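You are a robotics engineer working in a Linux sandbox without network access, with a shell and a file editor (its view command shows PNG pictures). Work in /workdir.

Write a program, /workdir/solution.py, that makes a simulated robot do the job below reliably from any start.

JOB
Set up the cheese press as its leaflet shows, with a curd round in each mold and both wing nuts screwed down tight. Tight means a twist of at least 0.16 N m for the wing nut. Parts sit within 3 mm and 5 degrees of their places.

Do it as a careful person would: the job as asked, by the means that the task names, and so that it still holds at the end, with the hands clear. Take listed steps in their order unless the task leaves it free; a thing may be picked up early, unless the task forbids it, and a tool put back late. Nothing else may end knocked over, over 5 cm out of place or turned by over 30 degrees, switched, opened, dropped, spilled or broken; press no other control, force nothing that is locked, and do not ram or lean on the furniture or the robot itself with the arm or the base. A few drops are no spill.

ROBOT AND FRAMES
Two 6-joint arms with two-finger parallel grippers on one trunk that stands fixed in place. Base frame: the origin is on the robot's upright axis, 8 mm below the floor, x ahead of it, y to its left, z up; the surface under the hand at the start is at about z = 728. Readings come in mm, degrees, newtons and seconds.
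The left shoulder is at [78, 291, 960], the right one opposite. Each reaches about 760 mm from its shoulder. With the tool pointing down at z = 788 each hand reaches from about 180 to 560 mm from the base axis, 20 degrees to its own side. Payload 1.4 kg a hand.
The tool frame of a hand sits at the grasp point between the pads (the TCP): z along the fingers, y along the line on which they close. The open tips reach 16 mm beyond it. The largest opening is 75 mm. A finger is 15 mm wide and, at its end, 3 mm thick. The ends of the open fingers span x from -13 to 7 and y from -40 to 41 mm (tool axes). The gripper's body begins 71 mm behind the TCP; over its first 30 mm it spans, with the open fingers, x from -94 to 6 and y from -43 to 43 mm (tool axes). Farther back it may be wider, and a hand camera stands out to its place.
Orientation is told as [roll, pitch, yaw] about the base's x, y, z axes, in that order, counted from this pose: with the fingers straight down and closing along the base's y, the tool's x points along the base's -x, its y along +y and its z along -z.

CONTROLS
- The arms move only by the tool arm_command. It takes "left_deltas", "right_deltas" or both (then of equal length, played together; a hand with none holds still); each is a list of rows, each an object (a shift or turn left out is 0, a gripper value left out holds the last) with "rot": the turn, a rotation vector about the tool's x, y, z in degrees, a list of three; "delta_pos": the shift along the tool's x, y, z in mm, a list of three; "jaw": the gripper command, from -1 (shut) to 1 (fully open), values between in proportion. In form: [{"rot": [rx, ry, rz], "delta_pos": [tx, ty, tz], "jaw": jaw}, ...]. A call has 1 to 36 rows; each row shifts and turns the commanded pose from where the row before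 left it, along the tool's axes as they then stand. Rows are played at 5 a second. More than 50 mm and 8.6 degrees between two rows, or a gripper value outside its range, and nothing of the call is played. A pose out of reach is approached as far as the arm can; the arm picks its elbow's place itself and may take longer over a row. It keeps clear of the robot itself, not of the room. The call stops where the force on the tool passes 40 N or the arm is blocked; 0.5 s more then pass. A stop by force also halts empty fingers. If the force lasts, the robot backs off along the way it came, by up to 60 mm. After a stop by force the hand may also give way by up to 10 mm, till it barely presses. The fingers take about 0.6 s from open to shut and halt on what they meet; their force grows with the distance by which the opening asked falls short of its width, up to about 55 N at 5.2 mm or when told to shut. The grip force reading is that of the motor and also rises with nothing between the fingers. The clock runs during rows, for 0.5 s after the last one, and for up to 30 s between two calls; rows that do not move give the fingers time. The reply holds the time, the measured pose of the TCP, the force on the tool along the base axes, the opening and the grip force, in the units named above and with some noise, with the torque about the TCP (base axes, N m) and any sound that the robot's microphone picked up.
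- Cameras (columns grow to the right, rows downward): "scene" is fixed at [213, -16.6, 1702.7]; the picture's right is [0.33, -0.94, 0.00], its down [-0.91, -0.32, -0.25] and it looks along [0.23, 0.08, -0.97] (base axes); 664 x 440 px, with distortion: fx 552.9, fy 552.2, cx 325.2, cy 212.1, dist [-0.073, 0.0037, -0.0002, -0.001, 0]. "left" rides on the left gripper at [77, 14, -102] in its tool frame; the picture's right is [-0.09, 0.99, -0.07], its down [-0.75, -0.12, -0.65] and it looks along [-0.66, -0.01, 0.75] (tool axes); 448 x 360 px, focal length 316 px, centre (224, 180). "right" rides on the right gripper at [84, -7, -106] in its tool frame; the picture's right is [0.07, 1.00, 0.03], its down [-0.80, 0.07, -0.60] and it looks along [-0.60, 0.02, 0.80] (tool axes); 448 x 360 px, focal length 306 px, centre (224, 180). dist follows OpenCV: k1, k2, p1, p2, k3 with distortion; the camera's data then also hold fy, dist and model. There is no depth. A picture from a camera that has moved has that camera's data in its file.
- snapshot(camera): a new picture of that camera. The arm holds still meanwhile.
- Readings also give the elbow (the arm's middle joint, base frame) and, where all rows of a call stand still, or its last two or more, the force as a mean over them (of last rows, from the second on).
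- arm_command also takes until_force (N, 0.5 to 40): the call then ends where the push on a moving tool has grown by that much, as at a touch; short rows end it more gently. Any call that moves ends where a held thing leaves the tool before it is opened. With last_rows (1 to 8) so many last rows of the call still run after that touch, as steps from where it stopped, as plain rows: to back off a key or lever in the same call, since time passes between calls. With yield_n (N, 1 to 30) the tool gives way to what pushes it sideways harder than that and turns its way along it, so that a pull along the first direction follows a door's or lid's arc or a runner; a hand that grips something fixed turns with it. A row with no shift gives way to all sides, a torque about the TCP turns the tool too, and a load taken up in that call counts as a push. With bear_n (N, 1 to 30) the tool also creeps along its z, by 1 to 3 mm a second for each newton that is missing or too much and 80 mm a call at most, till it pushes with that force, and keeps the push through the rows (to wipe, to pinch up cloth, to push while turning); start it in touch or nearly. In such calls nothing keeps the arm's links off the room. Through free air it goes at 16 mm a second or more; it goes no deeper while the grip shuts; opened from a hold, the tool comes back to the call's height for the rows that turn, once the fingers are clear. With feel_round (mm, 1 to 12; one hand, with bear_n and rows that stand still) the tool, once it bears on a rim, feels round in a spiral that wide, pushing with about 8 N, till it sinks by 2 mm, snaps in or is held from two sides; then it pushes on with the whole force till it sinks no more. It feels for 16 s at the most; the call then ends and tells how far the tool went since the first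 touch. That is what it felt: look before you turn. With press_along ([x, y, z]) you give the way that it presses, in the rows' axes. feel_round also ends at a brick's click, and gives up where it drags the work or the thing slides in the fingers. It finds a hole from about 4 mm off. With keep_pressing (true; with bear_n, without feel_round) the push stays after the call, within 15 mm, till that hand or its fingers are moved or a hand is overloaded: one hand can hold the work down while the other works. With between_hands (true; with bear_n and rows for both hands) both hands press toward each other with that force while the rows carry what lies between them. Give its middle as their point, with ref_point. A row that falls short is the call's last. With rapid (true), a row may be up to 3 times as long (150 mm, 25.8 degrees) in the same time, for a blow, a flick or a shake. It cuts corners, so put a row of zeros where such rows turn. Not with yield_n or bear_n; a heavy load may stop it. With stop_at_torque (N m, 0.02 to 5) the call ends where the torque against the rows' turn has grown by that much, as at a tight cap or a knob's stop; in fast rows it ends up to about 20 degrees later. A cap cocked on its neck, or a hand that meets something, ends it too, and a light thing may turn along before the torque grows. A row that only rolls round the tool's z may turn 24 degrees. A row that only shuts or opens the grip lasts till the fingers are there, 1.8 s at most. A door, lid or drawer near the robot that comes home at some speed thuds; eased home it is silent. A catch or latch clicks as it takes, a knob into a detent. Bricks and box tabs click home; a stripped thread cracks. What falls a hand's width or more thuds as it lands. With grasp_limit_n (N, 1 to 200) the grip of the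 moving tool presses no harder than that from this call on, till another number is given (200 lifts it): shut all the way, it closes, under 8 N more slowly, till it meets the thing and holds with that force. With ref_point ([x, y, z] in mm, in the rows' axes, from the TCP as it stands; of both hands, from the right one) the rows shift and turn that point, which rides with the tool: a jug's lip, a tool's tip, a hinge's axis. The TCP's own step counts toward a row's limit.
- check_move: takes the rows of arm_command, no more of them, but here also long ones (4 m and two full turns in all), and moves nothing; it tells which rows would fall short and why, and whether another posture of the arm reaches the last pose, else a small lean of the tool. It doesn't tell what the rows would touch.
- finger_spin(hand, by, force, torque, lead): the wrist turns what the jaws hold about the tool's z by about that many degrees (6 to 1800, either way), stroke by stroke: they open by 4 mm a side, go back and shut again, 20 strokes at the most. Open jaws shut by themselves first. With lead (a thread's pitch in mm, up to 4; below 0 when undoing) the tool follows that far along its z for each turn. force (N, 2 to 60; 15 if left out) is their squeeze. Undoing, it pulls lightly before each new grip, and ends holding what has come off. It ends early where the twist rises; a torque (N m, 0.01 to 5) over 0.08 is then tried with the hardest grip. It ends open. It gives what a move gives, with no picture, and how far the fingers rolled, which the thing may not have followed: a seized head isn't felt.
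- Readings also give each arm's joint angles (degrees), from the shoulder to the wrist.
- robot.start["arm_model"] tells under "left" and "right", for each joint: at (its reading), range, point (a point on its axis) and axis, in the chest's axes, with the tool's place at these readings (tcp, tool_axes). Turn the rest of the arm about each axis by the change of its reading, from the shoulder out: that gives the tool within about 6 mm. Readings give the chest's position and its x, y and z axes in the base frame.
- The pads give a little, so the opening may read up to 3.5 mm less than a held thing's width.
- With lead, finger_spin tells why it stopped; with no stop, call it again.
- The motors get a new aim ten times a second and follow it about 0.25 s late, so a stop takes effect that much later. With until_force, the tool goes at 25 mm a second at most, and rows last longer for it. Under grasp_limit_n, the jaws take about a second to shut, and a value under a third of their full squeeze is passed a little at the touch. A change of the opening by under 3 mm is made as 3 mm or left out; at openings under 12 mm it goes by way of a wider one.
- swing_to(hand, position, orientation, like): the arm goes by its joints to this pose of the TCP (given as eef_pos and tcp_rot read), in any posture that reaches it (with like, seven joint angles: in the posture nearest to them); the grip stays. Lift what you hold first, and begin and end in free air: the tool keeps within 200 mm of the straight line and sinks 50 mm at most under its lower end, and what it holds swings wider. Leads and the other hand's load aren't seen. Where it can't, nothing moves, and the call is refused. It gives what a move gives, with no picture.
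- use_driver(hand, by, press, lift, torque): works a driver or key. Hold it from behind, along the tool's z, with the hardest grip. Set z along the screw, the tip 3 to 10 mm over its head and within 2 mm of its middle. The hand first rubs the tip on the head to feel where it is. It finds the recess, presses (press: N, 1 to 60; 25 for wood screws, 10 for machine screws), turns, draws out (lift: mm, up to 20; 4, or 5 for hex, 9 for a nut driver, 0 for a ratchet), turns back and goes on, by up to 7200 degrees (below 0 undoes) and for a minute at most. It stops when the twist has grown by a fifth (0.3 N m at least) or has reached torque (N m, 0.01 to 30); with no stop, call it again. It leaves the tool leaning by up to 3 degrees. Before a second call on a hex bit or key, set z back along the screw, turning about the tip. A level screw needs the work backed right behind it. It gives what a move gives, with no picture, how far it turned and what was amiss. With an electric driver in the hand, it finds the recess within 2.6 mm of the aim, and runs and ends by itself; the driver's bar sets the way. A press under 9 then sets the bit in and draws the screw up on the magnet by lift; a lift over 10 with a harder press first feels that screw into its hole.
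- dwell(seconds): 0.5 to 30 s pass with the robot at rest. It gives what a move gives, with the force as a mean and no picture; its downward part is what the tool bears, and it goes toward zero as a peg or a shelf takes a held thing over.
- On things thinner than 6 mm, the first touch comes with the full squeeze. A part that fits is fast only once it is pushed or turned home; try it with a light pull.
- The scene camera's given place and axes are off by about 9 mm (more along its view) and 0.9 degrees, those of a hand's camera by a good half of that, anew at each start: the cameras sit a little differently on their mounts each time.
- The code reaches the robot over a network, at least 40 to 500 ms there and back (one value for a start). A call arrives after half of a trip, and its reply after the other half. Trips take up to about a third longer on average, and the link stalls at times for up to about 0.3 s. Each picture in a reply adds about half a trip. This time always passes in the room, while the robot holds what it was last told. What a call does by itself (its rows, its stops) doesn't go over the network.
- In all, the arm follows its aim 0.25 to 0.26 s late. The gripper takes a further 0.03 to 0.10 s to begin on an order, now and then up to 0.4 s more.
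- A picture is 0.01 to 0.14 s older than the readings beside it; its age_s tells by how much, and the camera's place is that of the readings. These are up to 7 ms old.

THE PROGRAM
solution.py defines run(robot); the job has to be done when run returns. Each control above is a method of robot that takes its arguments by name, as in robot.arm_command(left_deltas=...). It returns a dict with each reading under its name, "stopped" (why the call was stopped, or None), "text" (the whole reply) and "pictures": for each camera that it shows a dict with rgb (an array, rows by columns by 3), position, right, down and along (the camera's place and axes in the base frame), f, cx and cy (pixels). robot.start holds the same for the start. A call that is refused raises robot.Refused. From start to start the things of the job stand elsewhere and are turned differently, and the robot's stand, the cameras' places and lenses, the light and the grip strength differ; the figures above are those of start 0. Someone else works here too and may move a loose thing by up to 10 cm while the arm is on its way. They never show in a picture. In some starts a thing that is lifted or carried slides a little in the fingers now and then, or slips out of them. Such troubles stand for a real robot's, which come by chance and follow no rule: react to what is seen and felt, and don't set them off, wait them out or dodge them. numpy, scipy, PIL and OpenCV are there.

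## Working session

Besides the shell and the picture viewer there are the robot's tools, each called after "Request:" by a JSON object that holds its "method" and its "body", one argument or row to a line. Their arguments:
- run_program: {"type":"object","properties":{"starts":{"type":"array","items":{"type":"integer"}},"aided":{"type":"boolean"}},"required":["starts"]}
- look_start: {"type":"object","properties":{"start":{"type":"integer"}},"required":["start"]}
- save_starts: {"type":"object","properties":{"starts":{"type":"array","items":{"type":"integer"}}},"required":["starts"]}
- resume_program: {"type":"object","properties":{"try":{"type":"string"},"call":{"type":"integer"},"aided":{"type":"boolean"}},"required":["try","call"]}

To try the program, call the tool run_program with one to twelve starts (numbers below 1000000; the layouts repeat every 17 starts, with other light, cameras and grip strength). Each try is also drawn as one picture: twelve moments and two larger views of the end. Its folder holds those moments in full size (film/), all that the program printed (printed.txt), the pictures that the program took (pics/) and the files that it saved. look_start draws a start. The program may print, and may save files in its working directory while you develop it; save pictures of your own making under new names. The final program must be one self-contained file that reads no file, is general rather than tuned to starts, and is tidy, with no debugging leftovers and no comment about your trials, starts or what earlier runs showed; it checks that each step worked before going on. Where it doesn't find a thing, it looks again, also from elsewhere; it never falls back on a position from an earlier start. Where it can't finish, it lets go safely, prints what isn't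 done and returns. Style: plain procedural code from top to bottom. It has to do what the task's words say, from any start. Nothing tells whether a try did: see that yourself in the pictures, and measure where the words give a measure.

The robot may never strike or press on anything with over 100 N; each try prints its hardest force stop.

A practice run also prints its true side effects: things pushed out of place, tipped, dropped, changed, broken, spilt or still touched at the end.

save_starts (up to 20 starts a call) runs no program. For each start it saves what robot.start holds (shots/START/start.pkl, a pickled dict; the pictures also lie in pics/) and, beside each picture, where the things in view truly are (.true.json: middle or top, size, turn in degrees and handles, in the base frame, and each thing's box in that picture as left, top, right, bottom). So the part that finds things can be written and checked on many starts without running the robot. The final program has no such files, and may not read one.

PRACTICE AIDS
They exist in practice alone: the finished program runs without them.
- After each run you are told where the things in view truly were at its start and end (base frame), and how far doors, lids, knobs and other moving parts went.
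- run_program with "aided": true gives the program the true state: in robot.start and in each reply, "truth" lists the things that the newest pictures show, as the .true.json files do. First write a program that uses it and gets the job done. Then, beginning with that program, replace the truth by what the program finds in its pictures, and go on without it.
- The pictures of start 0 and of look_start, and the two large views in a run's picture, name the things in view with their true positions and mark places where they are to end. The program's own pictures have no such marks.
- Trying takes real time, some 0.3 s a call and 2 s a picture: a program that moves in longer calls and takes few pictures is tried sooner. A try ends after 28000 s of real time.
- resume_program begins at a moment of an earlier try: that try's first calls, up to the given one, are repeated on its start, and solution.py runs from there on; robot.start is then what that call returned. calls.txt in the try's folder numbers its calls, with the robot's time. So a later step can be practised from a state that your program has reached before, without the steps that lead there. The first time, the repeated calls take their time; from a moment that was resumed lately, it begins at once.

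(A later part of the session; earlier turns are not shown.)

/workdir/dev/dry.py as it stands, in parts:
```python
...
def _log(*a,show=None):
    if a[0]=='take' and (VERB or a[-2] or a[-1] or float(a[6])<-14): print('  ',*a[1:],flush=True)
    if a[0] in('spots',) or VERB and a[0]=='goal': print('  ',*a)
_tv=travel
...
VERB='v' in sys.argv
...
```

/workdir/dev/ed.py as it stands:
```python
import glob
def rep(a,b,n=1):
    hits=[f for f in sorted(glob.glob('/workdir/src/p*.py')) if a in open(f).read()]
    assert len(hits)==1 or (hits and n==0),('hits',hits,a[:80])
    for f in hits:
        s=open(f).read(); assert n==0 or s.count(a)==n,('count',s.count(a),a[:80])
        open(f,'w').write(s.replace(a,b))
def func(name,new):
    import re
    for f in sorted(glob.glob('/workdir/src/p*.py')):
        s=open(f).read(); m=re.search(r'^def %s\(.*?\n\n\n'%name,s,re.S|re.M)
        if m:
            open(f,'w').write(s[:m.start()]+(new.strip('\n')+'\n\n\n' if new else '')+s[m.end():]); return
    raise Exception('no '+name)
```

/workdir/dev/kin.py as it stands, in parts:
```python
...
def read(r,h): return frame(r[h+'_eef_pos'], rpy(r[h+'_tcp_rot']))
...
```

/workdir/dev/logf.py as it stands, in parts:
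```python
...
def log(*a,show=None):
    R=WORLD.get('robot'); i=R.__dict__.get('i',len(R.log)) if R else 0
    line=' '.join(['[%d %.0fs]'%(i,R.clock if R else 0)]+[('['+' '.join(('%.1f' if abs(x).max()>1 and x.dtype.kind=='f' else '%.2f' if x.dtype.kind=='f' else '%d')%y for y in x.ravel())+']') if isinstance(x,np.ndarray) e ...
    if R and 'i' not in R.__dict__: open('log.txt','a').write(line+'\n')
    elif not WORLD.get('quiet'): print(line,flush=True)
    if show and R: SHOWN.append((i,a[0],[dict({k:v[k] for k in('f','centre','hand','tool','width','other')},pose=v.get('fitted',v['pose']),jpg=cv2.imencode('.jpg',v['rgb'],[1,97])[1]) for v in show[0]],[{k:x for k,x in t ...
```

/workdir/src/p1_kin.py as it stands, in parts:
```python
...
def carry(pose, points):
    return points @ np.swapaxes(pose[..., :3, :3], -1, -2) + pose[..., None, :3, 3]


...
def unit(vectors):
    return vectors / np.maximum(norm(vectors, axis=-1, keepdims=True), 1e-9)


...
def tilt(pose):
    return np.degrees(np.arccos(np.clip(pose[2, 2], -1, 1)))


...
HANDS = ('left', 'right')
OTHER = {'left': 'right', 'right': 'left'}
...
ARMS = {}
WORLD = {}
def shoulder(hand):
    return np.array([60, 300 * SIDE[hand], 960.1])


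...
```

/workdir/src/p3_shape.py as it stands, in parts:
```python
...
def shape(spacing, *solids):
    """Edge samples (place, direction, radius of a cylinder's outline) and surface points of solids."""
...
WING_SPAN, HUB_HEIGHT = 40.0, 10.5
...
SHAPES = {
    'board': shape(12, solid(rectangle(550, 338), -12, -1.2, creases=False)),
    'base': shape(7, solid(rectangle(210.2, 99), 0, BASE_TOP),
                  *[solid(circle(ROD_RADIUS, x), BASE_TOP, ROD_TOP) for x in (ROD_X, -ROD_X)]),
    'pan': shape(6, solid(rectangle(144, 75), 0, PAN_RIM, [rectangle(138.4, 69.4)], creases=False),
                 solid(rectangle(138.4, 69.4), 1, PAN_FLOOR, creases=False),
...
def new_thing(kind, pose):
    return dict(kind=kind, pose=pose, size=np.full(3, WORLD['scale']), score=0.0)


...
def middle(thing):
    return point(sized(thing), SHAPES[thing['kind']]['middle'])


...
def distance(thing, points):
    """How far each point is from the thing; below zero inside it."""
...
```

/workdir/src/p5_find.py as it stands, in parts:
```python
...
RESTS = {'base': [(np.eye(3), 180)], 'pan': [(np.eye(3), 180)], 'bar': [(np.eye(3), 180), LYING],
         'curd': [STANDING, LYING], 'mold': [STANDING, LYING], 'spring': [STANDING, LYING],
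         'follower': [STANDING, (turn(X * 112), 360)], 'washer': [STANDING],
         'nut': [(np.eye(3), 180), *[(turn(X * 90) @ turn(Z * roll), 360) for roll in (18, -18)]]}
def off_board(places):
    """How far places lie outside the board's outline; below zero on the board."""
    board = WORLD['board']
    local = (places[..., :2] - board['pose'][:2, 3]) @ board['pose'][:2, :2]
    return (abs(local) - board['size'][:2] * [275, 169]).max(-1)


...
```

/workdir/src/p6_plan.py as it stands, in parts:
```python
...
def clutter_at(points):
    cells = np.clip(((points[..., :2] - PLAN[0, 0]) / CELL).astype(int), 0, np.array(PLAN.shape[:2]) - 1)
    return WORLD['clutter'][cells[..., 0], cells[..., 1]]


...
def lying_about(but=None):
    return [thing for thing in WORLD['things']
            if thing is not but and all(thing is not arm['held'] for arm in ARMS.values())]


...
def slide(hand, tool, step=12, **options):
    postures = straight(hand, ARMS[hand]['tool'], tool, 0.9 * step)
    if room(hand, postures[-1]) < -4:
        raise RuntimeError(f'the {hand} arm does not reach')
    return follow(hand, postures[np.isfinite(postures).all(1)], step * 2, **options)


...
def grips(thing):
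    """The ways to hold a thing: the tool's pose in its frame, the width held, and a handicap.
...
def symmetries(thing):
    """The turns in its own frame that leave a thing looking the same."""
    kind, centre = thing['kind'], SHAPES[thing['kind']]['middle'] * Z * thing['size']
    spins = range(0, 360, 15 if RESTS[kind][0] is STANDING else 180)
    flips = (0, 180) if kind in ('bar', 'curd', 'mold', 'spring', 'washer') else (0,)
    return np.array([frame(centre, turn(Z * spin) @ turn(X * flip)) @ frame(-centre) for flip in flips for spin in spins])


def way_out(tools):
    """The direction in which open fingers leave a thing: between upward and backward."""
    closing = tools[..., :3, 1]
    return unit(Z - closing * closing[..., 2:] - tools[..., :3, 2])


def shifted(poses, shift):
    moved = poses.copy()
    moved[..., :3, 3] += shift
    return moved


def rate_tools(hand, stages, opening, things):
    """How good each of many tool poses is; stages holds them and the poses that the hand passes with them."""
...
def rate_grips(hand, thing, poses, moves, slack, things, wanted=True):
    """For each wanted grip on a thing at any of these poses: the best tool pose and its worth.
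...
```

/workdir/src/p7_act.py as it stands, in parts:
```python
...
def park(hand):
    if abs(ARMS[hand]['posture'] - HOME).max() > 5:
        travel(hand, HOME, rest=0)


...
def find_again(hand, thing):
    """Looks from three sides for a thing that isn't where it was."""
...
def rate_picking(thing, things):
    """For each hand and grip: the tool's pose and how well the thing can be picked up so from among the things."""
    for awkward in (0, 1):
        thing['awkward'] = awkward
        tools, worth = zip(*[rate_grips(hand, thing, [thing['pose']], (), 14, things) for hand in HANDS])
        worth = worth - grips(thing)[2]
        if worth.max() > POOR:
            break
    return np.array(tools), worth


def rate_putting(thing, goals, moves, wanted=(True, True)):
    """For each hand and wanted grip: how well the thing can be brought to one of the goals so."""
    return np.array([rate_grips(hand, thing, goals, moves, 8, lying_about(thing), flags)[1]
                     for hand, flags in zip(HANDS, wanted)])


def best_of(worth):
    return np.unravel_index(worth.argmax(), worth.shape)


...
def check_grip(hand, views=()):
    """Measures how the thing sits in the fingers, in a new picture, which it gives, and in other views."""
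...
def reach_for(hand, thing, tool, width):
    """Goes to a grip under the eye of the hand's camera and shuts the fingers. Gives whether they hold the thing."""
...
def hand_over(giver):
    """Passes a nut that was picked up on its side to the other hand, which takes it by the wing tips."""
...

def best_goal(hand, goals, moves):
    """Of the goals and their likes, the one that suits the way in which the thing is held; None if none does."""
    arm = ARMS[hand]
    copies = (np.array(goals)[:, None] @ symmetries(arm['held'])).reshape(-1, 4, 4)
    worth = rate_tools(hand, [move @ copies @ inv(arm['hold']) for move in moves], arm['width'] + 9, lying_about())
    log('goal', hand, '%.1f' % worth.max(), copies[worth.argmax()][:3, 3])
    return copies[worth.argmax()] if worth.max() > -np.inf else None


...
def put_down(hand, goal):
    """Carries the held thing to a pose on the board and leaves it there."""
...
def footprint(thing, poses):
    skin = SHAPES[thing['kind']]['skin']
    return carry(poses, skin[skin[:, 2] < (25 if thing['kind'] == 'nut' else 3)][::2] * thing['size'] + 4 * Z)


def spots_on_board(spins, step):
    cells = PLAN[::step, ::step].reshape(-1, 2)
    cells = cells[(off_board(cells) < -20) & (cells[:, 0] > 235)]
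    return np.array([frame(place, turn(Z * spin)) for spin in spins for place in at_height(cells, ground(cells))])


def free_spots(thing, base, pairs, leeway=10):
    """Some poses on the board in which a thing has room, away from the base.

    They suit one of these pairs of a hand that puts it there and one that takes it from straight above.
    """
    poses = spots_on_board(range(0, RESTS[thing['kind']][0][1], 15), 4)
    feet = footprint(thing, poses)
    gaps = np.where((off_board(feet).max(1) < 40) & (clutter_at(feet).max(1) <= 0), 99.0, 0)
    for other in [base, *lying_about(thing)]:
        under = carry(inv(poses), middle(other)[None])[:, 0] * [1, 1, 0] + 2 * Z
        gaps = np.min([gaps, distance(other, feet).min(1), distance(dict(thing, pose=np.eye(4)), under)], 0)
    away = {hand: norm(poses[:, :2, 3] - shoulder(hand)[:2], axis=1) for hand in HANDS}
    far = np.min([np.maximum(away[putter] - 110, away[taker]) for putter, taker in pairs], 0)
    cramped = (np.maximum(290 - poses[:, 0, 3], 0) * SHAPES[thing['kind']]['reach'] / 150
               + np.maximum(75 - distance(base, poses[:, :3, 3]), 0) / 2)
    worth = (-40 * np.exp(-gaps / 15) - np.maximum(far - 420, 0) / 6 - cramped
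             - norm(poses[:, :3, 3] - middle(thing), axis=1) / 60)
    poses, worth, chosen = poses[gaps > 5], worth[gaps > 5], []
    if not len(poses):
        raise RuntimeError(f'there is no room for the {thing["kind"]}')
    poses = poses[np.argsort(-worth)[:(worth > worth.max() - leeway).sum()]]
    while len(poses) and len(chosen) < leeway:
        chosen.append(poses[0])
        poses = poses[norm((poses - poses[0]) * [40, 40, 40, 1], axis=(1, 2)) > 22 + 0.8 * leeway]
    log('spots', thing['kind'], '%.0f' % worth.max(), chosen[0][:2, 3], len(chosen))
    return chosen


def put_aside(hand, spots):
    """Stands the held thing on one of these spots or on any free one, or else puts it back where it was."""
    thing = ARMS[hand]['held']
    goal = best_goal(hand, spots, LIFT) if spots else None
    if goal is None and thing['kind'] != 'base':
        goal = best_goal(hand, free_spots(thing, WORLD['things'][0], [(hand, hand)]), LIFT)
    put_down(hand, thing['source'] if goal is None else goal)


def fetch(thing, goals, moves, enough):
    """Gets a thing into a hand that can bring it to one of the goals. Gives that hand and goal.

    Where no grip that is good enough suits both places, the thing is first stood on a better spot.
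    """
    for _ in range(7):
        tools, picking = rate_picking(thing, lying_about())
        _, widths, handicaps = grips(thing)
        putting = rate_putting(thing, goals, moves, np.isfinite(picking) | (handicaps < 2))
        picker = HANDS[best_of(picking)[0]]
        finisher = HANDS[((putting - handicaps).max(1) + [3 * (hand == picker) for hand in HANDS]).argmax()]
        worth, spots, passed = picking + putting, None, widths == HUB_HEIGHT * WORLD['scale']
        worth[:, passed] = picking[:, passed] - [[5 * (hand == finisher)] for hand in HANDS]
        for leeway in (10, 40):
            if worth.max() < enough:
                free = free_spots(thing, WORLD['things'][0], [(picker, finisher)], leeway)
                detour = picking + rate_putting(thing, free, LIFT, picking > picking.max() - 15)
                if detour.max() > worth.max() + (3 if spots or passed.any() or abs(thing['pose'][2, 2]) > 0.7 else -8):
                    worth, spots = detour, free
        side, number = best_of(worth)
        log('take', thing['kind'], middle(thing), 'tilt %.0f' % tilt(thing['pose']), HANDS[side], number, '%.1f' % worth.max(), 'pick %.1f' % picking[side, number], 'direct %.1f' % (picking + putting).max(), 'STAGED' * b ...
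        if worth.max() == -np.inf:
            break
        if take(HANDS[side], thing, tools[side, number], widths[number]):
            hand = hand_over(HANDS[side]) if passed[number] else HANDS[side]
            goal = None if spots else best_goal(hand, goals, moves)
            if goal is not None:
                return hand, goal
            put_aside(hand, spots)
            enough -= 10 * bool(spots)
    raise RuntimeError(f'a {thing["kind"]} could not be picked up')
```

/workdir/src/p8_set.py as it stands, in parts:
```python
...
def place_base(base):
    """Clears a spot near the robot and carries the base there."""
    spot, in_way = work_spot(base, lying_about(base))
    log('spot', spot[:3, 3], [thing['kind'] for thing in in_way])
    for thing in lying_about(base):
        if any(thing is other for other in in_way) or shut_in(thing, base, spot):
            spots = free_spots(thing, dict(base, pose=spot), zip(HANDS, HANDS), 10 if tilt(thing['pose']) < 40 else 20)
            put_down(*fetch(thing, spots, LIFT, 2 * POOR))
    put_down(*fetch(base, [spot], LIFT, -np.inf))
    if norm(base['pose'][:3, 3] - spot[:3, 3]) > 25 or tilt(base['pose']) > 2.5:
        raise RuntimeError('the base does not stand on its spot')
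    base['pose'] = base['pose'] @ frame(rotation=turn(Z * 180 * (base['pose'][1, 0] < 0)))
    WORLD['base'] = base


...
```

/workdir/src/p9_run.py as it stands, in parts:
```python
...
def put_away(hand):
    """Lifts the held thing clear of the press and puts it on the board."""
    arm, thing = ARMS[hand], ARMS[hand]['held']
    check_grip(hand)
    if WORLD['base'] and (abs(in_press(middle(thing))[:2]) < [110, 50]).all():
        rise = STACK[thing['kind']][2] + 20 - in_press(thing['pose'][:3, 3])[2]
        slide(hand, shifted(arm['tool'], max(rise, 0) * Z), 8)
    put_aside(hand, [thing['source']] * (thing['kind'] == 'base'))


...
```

```bash
cd /workdir/dev; python - <<'E'
from ed import *
func('free_spots','''
def free_spots(thing, base, takers):
    """Poses on the board in which a thing has room, and their worth: away from the base, near one of the takers."""
    poses = spots_on_board(range(0, RESTS[thing['kind']][0][1], 15), 4)
    feet = footprint(thing, poses)
    gaps = np.where((off_board(feet).max(1) < 40) & (clutter_at(feet).max(1) <= 0), 99.0, 0)
    for other in [base, *lying_about(thing)]:
        under = carry(inv(poses), middle(other)[None])[:, 0] * [1, 1, 0] + 2 * Z
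        gaps = np.min([gaps, distance(other, feet).min(1), distance(dict(thing, pose=np.eye(4)), under)], 0)
    if gaps.max() <= 5:
        raise RuntimeError(f'there is no room for the {thing["kind"]}')
    poses, gaps = poses[gaps > 5], gaps[gaps > 5]
    places = poses[:, :3, 3]
    far = cdist(places[:, :2], [shoulder(hand)[:2] for hand in takers]).min(1)
    worth = (-20 * np.exp(-gaps / 15) - np.maximum(far - 420, 0) / 10 - norm(places - middle(thing), axis=1) / 150
             - np.maximum(290 - places[:, 0], 0) * SHAPES[thing['kind']]['reach'] / 200
             - np.maximum(75 - distance(base, places), 0) / 4 - np.maximum(off_board(places) + 40, 0) / 6)
    order = np.argsort(-worth)
    chosen = np.r_[order[:40], np.random.default_rng(0).permutation(order[40:])[:6000 // len(symmetries(thing))]]
    return poses[chosen], worth[chosen] - worth.max()


def best_spot(hand, thing, grip, width, spots):
    """The worth and pose of the best of the free spots for a thing that is held so."""
    copies = spots[0][:, None] @ symmetries(thing)
    worth = rate_tools(hand, [move @ copies.reshape(-1, 4, 4) @ grip for move in LIFT], width + 9, lying_about(thing))
    worth = worth.reshape(copies.shape[:2]) + spots[1][:, None]
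    return worth.max(), copies[best_of(worth)]


def rate_moving(thing, picking, spots):
    """For the most promising hands and grips: how well the thing can be taken to one of the free spots so."""
    holds, widths, _ = grips(thing)
    worth, left = np.full(picking.shape, -np.inf), picking.copy()
    for _ in range(30):
        side, number = best_of(left)
        if left.max() <= worth.max() + 3:
            break
        worth[side, number] = left.max() + best_spot(HANDS[side], thing, holds[number], widths[number], spots)[0]
        left[side, number] = -np.inf
    return worth
''')
func('put_aside','''
def put_aside(hand, spots):
    """Stands the held thing on one of the free spots, or else puts it back where it was."""
    arm = ARMS[hand]
    worth, goal = best_spot(hand, arm['held'], inv(arm['hold']), arm['width'], spots)
    log('spots', arm['held']['kind'], '%.0f' % worth, goal[:2, 3])
    put_down(hand, goal if worth > -np.inf else arm['held']['source'])


def move_aside(thing, base):
    for _ in range(5):
        tools, picking = rate_picking(thing, lying_about())
        spots = free_spots(thing, base, HANDS)
        hand = take(thing, tools, np.where(to_pass_on(thing), picking, rate_moving(thing, picking, spots)))
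        if hand:
            return put_aside(hand, spots)
    raise RuntimeError(f'a {thing["kind"]} could not be picked up')
''')
func('fetch','''
def fetch(thing, goals, moves, enough):
    """Gets a thing into a hand that can bring it to one of the goals. Gives that hand and goal.

    Where no grip that is good enough suits both places, the thing is first stood on a better spot.
    """
    for _ in range(7):
        tools, picking = rate_picking(thing, lying_about())
        handicaps = grips(thing)[2]
        putting = np.array([rate_grips(hand, thing, goals, moves, 8, lying_about(thing), wanted)[1]
                            for hand, wanted in zip(HANDS, np.isfinite(picking) | (handicaps < 2))])
        able = (putting - handicaps).max(1) >= (putting - handicaps).max() - 3
        worth = np.where(to_pass_on(thing), picking - 8 * ~able[::-1, None], picking + putting)
        takers, spots = np.array(HANDS)[able], None
        log('direct', '%.1f' % worth.max())
        if worth.max() < enough:
            free = free_spots(thing, WORLD['things'][0], takers)
            detour = rate_moving(thing, picking, free)
            lying = abs(thing['pose'][2, 2]) < 0.7 and thing['kind'] != 'nut'
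            if detour.max() > worth.max() + (-12 if lying else 2):
                worth, spots = detour, free
        hand = take(thing, tools, worth)
        goal = best_goal(hand, goals, moves) if hand and not spots else None
        if goal is not None:
            return hand, goal
        if hand:
            put_aside(hand, spots or free_spots(thing, WORLD['things'][0], takers))
            enough -= 8 * bool(spots)
    raise RuntimeError(f'a {thing["kind"]} could not be picked up')
''')
func('rate_putting','')
func('take','')
rep("def best_goal(",'''def to_pass_on(thing):
    """Which grips hold a nut by its faces, so that it has to be passed to the other hand."""
    return grips(thing)[1] == HUB_HEIGHT * WORLD['scale']


def take(thing, tools, worth):
    """Picks a thing up with the best of the rated grips. Gives the hand that has it, or else looks for it anew."""
    side, number = best_of(worth)
    hand, tool = HANDS[side], tools[side, number]
    log('take', thing['kind'], middle(thing), 'tilt %.0f' % tilt(thing['pose']), hand, number, '%.1f' % worth.max(), tool[:3, 2], 'AWKWARD' * thing['awkward'])
    if worth.max() == -np.inf:
        raise RuntimeError(f'no hand gets at a {thing["kind"]}')
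    park(OTHER[hand])
    if not reach_for(hand, thing, tool, grips(thing)[1][number]):
        find_again(hand, thing)
        return None
    thing['source'] = thing['pose']
    slide(hand, shifted(ARMS[hand]['tool'], 16 * unit(Z + thing['awkward'] * 3 * way_out(tool))), 6, rest=0)
    slide(hand, shifted(tool, 45 * way_out(tool)))
    check_grip(hand)
    return hand_over(hand) if to_pass_on(thing)[number] else hand


def best_goal(''')
rep("""            spots = free_spots(thing, dict(base, pose=spot), zip(HANDS, HANDS), 10 if tilt(thing['pose']) < 40 else 20)
            put_down(*fetch(thing, spots, LIFT, 2 * POOR))
""","""            move_aside(thing, dict(base, pose=spot))
""")
rep("""    put_aside(hand, [thing['source']] * (thing['kind'] == 'base'))
""","""    if thing['kind'] == 'base':
        put_down(hand, thing['source'])
    else:
        put_aside(hand, free_spots(thing, WORLD['things'][0], HANDS))
""")
rep("thing.get('awkward', 0)","thing['awkward']")
rep("size=np.full(3, WORLD['scale']), score=0.0)","size=np.full(3, WORLD['scale']), score=0.0, awkward=0)")
s=open('dry.py').read()
s=s.replace("(VERB or a[-2] or a[-1]","(VERB or a[1]=='nut' or a[-1]").replace("a[0]=='goal'","a[0] in('goal','direct')")
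open('dry.py','w').write(s)
E
(python dry.py 102 103 104 105 106 107 > /tmp/a.txt 2>&1 &  python dry.py 108 109 110 111 112 113 > /tmp/b.txt 2>&1; wait); cat /tmp/a.txt /tmp/b.txt | sed 's/\.[0-9][0-9]\?\([] ]\)/\1/g; s/  */ /g; s/\[[- 01]*\] *$//' | tr '\n' ';' | sed 's/;1/\n1/g'
```

```text
102; spots pan -2 [456. 216.]; nut [234 136 747] tilt 90 right 51 -3 [ 0 0 -1. ] ; nut [ 275 -245 749] tilt 1 right 10 -4 [ 0 0 -1. ] ; cpu 22 s, motion 1271 s, undone 0
103; spots pan -2 [444. 156.]; spots curd -2 [420. 312.]; spots spring -2 [384. 252.]; mold [ 692 -147 740] tilt 20 right 28 -17 ; spots mold -5 [384. 180.]; bar [308 100 710] tilt 1 right 30 -14 ; nut [ 426 -169 726] tilt 2 left 0 -9 ; nut [582 224 724] tilt 86 left 48 -5 ; cpu 25 s, motion 1402 s, undone 0
104; spots pan -2 [504. 84.]; spots bar -2 [372. 240.]; spots spring -2 [420. 240.]; spots washer -2 [408. 204.]; pan [503 84 734] tilt 0 left 93 -14 ; nut [ 341 -156 734] tilt 88 right 52 -3 [-0 0 -1. ] ; nut [429 158 734 ] tilt 91 left 73 -3 [-0. 0 -1. ] ; cpu 19 s, motion 1421 s, undone 0
105; spots pan -2 [ 420. -168.]; spring [182 -24 725] tilt 92 left 0 -inf [0 0 0] AWKWARD; FAIL ('pan', 0) no hand gets at a spring ['place_base', 'move_aside', 'take']; cpu 10 s, motion 30 s, undone 14
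106; spots pan -2 [396. 228.]; spots bar -2 [ 456. -144.]; spots spring -2 [480. 264.]; spots spring -2 [324. 192.]; spots washer -2 [444. 276.]; pan [395 228 726] tilt 0 left 93 -14 ; mold [665 -97 744] tilt 26 left 0 -inf ; FAIL ('mold', -33.8) no hand gets at a mold ['set_up', 'stack', 'fetch', 'take']; cpu 15 s, motion 330 s, undone 10
107; spots pan -3 [ 480. -204.]; bar [393 -3 739] tilt 3 left 32 -14 ; spots bar -3 [384. 180.]; pan [ 479 -204. 740] tilt 0 right 30 -14 ; bar [383 180 738] tilt 0 left 21 -14 ; nut [ 431 -235 742] tilt 1 right 5 -6 ; spots nut -2 [384. 180.]; nut [383 179 740] tilt 0 left 10 -4 [-0. -0. -1.] ; nut [309 186 727] tilt 89 left 73 -3 [-0 0 -1. ] ; cpu 21 s, motion 1386 s, undone 0
108; spots pan -2 [504. 216.]; curd [625 39 738] tilt 90 left 39 -20 ; FAIL ('curd', 33.8) no free way for the left arm ['set_up', 'stack', 'hover', '_travel', 'travel']; cpu 13 s, motion 140 s, undone 13
109; spots pan -2 [ 492. -108.]; spots bar -6 [396. 168.]; curd [724 68 743] tilt 86 left 999 -34 [ 0 -0 -0] AWKWARD; spots curd -14 [564. 192.]; nut [ 400 -271 743] tilt 4 left 22 -14 ; nut [375 213 741] tilt 88 left 51 -4 [ 0 -0 -1. ] ; cpu 26 s, motion 1354 s, undone 0
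110; spots pan -2 [456. 180.]; spots follower -2 [288. 240.]; nut [290 117 739] tilt 90 right 51 -4 [-0. 0 -1. ] ; nut [ 301 -255 741] tilt 0 right 31 -6 [ 0. -0. -1.] ; cpu 25 s, motion 1293 s, undone 0
111; spots pan -3 [ 468. -300.]; spots bar -2 [ 372. -180.]; spots washer -5 [492. 144.]; nut [ 355 -330 729] tilt 88 right 73 -3 [-0 -0 -1. ] ; nut [660 10 730] tilt 89 right 485 -17 [ 0 0 -0] AWKWARD; spots nut -3 [ 468. -216.]; nut [ 467 -216. 730] tilt 0 right 10 -4 [-0. -0. -1.] ; cpu 27 s, motion 1385 s, undone 0
112; spots pan -2 [ 480. -264.]; spots bar -6 [ 408. -252.]; spots washer -2 [384. 180.]; nut [ 358 -337 735] tilt 94 right 47 -9 ; nut [448 150 737] tilt 92 left 69 -18 ; cpu 25 s, motion 1408 s, undone 0
113; spots pan -2 [516. 84.]; spots bar -3 [384. 204.]; nut [ 355 -246 735] tilt 3 left 2 -7 ; nut [570 242 733] tilt 92 left 52 -5 [ 0 0 -1. ] ; cpu 27 s, motion 1339 s, undone 0;
```

```bash
cd /workdir; wc -l src/*.py dev/*.py; cat dev/build.py; cat src/p1_kin.py
```

```text
   179 src/p1_kin.py
   196 src/p2_cam.py
   252 src/p3_shape.py
   151 src/p4_move.py
   221 src/p5_find.py
   236 src/p6_plan.py
   408 src/p7_act.py
   291 src/p8_set.py
   132 src/p9_run.py
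    70 dev/ba.py
    52 dev/ba2.py
    49 dev/ba3.py
    12 dev/build.py
    26 dev/ck.py
    12 dev/common.py
    37 dev/dims.py
    31 dev/dims2.py
    48 dev/dry.py
   125 dev/e1.py
    14 dev/ed.py
    45 dev/kin.py
    77 dev/lib.py
     7 dev/logf.py
     9 dev/mont.py
    26 dev/rec.py
    16 dev/rp.py
    11 dev/sh.py
    11 dev/t1.py
    17 dev/t10.py
    13 dev/t11.py
    10 dev/t12.py
    10 dev/t13.py
    11 dev/t14.py
    19 dev/t15.py
    19 dev/t16.py
     7 dev/t17.py
    16 dev/t18.py
     9 dev/t19.py
    12 dev/t2.py
    18 dev/t20.py
    16 dev/t3.py
    19 dev/t4.py
    18 dev/t5.py
    26 dev/t6.py
    12 dev/t7.py
    20 dev/t8.py
    13 dev/t9.py
    10 dev/tr.py
    33 dev/x1.py
     2 dev/x2.py
    17 dev/x3.py
    14 dev/x4.py
    15 dev/x5.py
    12 dev/x6.py
    16 dev/x7.py
  3148 total
# usage: build.py [dev files] [from=run_start:ck] [upto=n]
import glob,sys,re
o=dict(a.split('=') for a in sys.argv[1:] if '=' in a); X=[a for a in sys.argv[1:] if '=' not in a]
src=''.join(open(f).read() for f in sorted(glob.glob('/workdir/src/p*.py')))
R=None
if 'from' in o:
    d,c=o['from'].split(':'); d=sorted(glob.glob('/workdir/runs/*'+d+'*'))[-1]; R=f'{d}/ck{c}.pkl'
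    print(d,re.findall(r'ck%s=\d+'%c,open(d+'/log.txt').read()))
if X: src+=f'RESUME={R!r}; UPTO={o.get("upto",26)}; MISHAPS={o.get("mis",3)}\n'
for x in X: src+=open(f'/workdir/dev/{x}.py').read()+'\n\n'
src=src.rstrip('\n')+'\n'
compile(src,'solution.py','exec'); open('/workdir/solution.py','w').write(src); print(src.count('\n'),'lines')
"""Sets up the cheese press: pan, curds, molds, followers, bar, springs, washers, wing nuts.

Lengths are in mm, angles in degrees; poses are 4 x 4 matrices in the robot's base frame.
"""
import itertools

import cv2
import numpy as np
from numpy.linalg import inv, norm
from scipy import ndimage
from scipy.linalg import block_diag
from scipy.spatial.distance import cdist

# ---------------------------------------------------------------- geometry

X, Y, Z = np.eye(3)
DOWN = np.diag([-1.0, 1.0, -1.0])


def turn(vector):
    return cv2.Rodrigues(np.radians(np.asarray(vector, float)))[0]


def turn_of(rotation):
    return np.degrees(cv2.Rodrigues(np.ascontiguousarray(rotation))[0].ravel())


def frame(place=(0, 0, 0), rotation=np.eye(3)):
    pose = np.eye(4)
    pose[:3, :3], pose[:3, 3] = rotation, place
    return pose


def carry(pose, points):
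    return points @ np.swapaxes(pose[..., :3, :3], -1, -2) + pose[..., None, :3, 3]


def point(pose, local):
    return pose[:3, :3] @ local + pose[:3, 3]


def unit(vectors):
    return vectors / np.maximum(norm(vectors, axis=-1, keepdims=True), 1e-9)


def cross(a, b):
    return a[..., [1, 2, 0]] * b[..., [2, 0, 1]] - a[..., [2, 0, 1]] * b[..., [1, 2, 0]]


def dot(a, b):
    return np.einsum('...i,...i->...', a, b)


def heading(vector):
    return np.degrees(np.arctan2(vector[1], vector[0]))


def tilt(pose):
    return np.degrees(np.arccos(np.clip(pose[2, 2], -1, 1)))


def wrap(angle, period=360):
    return (angle + period / 2) % period - period / 2


# ---------------------------------------------------------------- the arms' kinematics

HANDS = ('left', 'right')
OTHER = {'left': 'right', 'right': 'left'}
SIDE = {'left': 1, 'right': -1}
JOINT_AXES = (2, 1, 1, 1, 0, 2)
LINKS = np.array([[20, 0, 0], [0, 0, 264], [245, 0, 60], [0, 0, -74], [0, 0, 0], [-44, 0, -166.3]])
LOWEST = np.array([-148, -88, -88, -178, -88, -118])
HIGHEST = np.array([148, 118, 85, -2, 88, 118])
LINK_MASSES = np.array([0, 1.47, 0.98, 0.47, 0.4, 0.7])
LINK_CENTRES = np.array([[0, 0, 0], [0, 0, 132], [120, 0, 54], [0, 0, -55], [0, 0, -5], [0, 0, -70]])
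GEAR_LAG = np.array([0.09, 0.05, 0.04, 0.05, 0.06, 0.09])
# What an arm's calibration holds: joint zeros (6), the camera's shift and turn on its bracket
# (6), the joints' flex per N m (6) and play (6) under its weight, and its foot's shift (3).
CALIBRATION = np.r_[0, -.6, .5, 0, 0, 0, np.zeros(6), 0, .045, .03, .28, .6, 0, 0, .07, .06, .12, .1, 0,
                    0, 0, 0]
CALIBRATION_SPREAD = np.r_[1.2, .5, .5, 3, 3, 3, 4, 4, 8, .35, .35, .35,
                           1e-3, .015, .02, .1, .3, 1e-3, 1e-3, .02, .02, .05, .04, 1e-3, 3, 3, 3]
JOINT_SCATTER = np.array([0.1, 0.04, 0.04, 0.05, 0.08, 0.12])

ARMS = {}
WORLD = {}


def shoulder(hand):
    return np.array([60, 300 * SIDE[hand], 960.1])


def chain(hand, angles, foot=np.eye(4)):
    """The poses of the six links and of the tool, for one or many sets of joint angles."""
    angles = np.radians(angles)
    pose, poses = foot @ frame(shoulder(hand)), []
    for joint, axis in enumerate(JOINT_AXES):
        a, b = (axis + 1) % 3, (axis + 2) % 3
        step = np.zeros(angles.shape[:-1] + (4, 4)) + np.eye(4)
        step[..., a, a] = step[..., b, b] = np.cos(angles[..., joint])
        step[..., b, a] = np.sin(angles[..., joint])
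        step[..., a, b] = -step[..., b, a]
        poses.append(pose @ step)
        pose = poses[-1] @ frame(LINKS[joint])
    return poses + [pose @ frame(rotation=DOWN)]


def forward(hand, angles):
    return chain(hand, angles)[-1]


def inverse(hand, tool):
    """The joint angles for one or many tool poses; NaN where the arm is too short."""
    rotation = tool[..., :3, :3] @ DOWN
    wrist = tool[..., :3, 3] - rotation @ LINKS[5] - shoulder(hand)
    swing = np.arctan2(wrist[..., 1], wrist[..., 0])
    c, s = np.cos(swing)[..., None], np.sin(swing)[..., None]
    out = c * rotation[..., 0, :] + s * rotation[..., 1, :]
    across = c * rotation[..., 1, :] - s * rotation[..., 0, :]
    pitch = np.arctan2(out[..., 2], rotation[..., 2, 2])
    x = np.hypot(wrist[..., 0], wrist[..., 1]) - LINKS[0, 0] - LINKS[3, 2] * np.sin(pitch)
    z = wrist[..., 2] - LINKS[3, 2] * np.cos(pitch)
    upper, fore = norm(LINKS[1]), norm(LINKS[2])
    cosine = (x * x + z * z - upper ** 2 - fore ** 2) / (2 * upper * fore)
    bend = np.arccos(np.where(abs(cosine) <= 1, cosine, np.nan))
    lift = np.arctan2(x, z) - np.arctan2(fore * np.sin(bend), upper + fore * cosine)
    elbow = bend - np.arctan2(LINKS[2, 0], LINKS[2, 2])
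    return np.degrees(np.stack([swing, lift, elbow, pitch - lift - elbow,
                                -np.arcsin(np.clip(across[..., 2], -1, 1)),
                                np.arctan2(across[..., 0], across[..., 1])], -1))


def jacobian(links, place):
    """Shift of a point on the tool (mm) and turn of the tool (degrees) per degree of each joint."""
    axes = np.array([link[:3, axis] for link, axis in zip(links, JOINT_AXES)])
    arms = place - np.array([link[:3, 3] for link in links[:6]])
    return np.vstack([np.radians(cross(axes, arms)).T, axes.T])


def joint_error_terms(hand, angles):
    """The matrix that turns a calibration into true minus read joint angles at this posture."""
    links = chain(hand, angles)
    torque = np.zeros(6)
    for k in range(1, 6):
        rise = jacobian(links, point(links[k], LINK_CENTRES[k]))[2, :k + 1]
        torque[:k + 1] -= 9.81e-3 * LINK_MASSES[k] * np.degrees(rise)
    return np.hstack([np.eye(6), np.zeros((6, 6)), np.diag(torque), np.diag(np.tanh(torque / 0.05)), np.zeros((6, 3))])


def foot_error(hand):
    return WORLD['level'] @ frame(ARMS[hand]['calibration'][24:27])


def true_angles(hand, read, way=0):
    return read + joint_error_terms(hand, read) @ ARMS[hand]['calibration'] - GEAR_LAG * way


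def motor_angles(hand, true):
    guess = true - ARMS[hand]['calibration'][:6]
    return guess + true - true_angles(hand, guess)


def read_pose(reply, hand):
    roll, pitch, yaw = reply[hand + '_tcp_rot']
    return frame(reply[hand + '_eef_pos'], turn(Z * yaw) @ turn(Y * pitch) @ turn(X * roll) @ DOWN)


def read_angles(reply, hand):
    """The motors' angles, made finer than their rounding with the help of the tool's reading."""
    j, side = reply[hand + '_joint angles'], SIDE[hand]
    angles = np.array([-side * j[0], j[1], j[3] - 90, j[4] - 90, side * (j[5] - 90), side * j[6]])
    links = chain(hand, angles)
    place = links[-1][:3, 3]
    slope = jacobian(links, place)[:3]
    return angles + slope.T @ np.linalg.solve(slope @ slope.T + 4 * np.eye(3),
                                              reply[hand + '_eef_pos'] - place)
```

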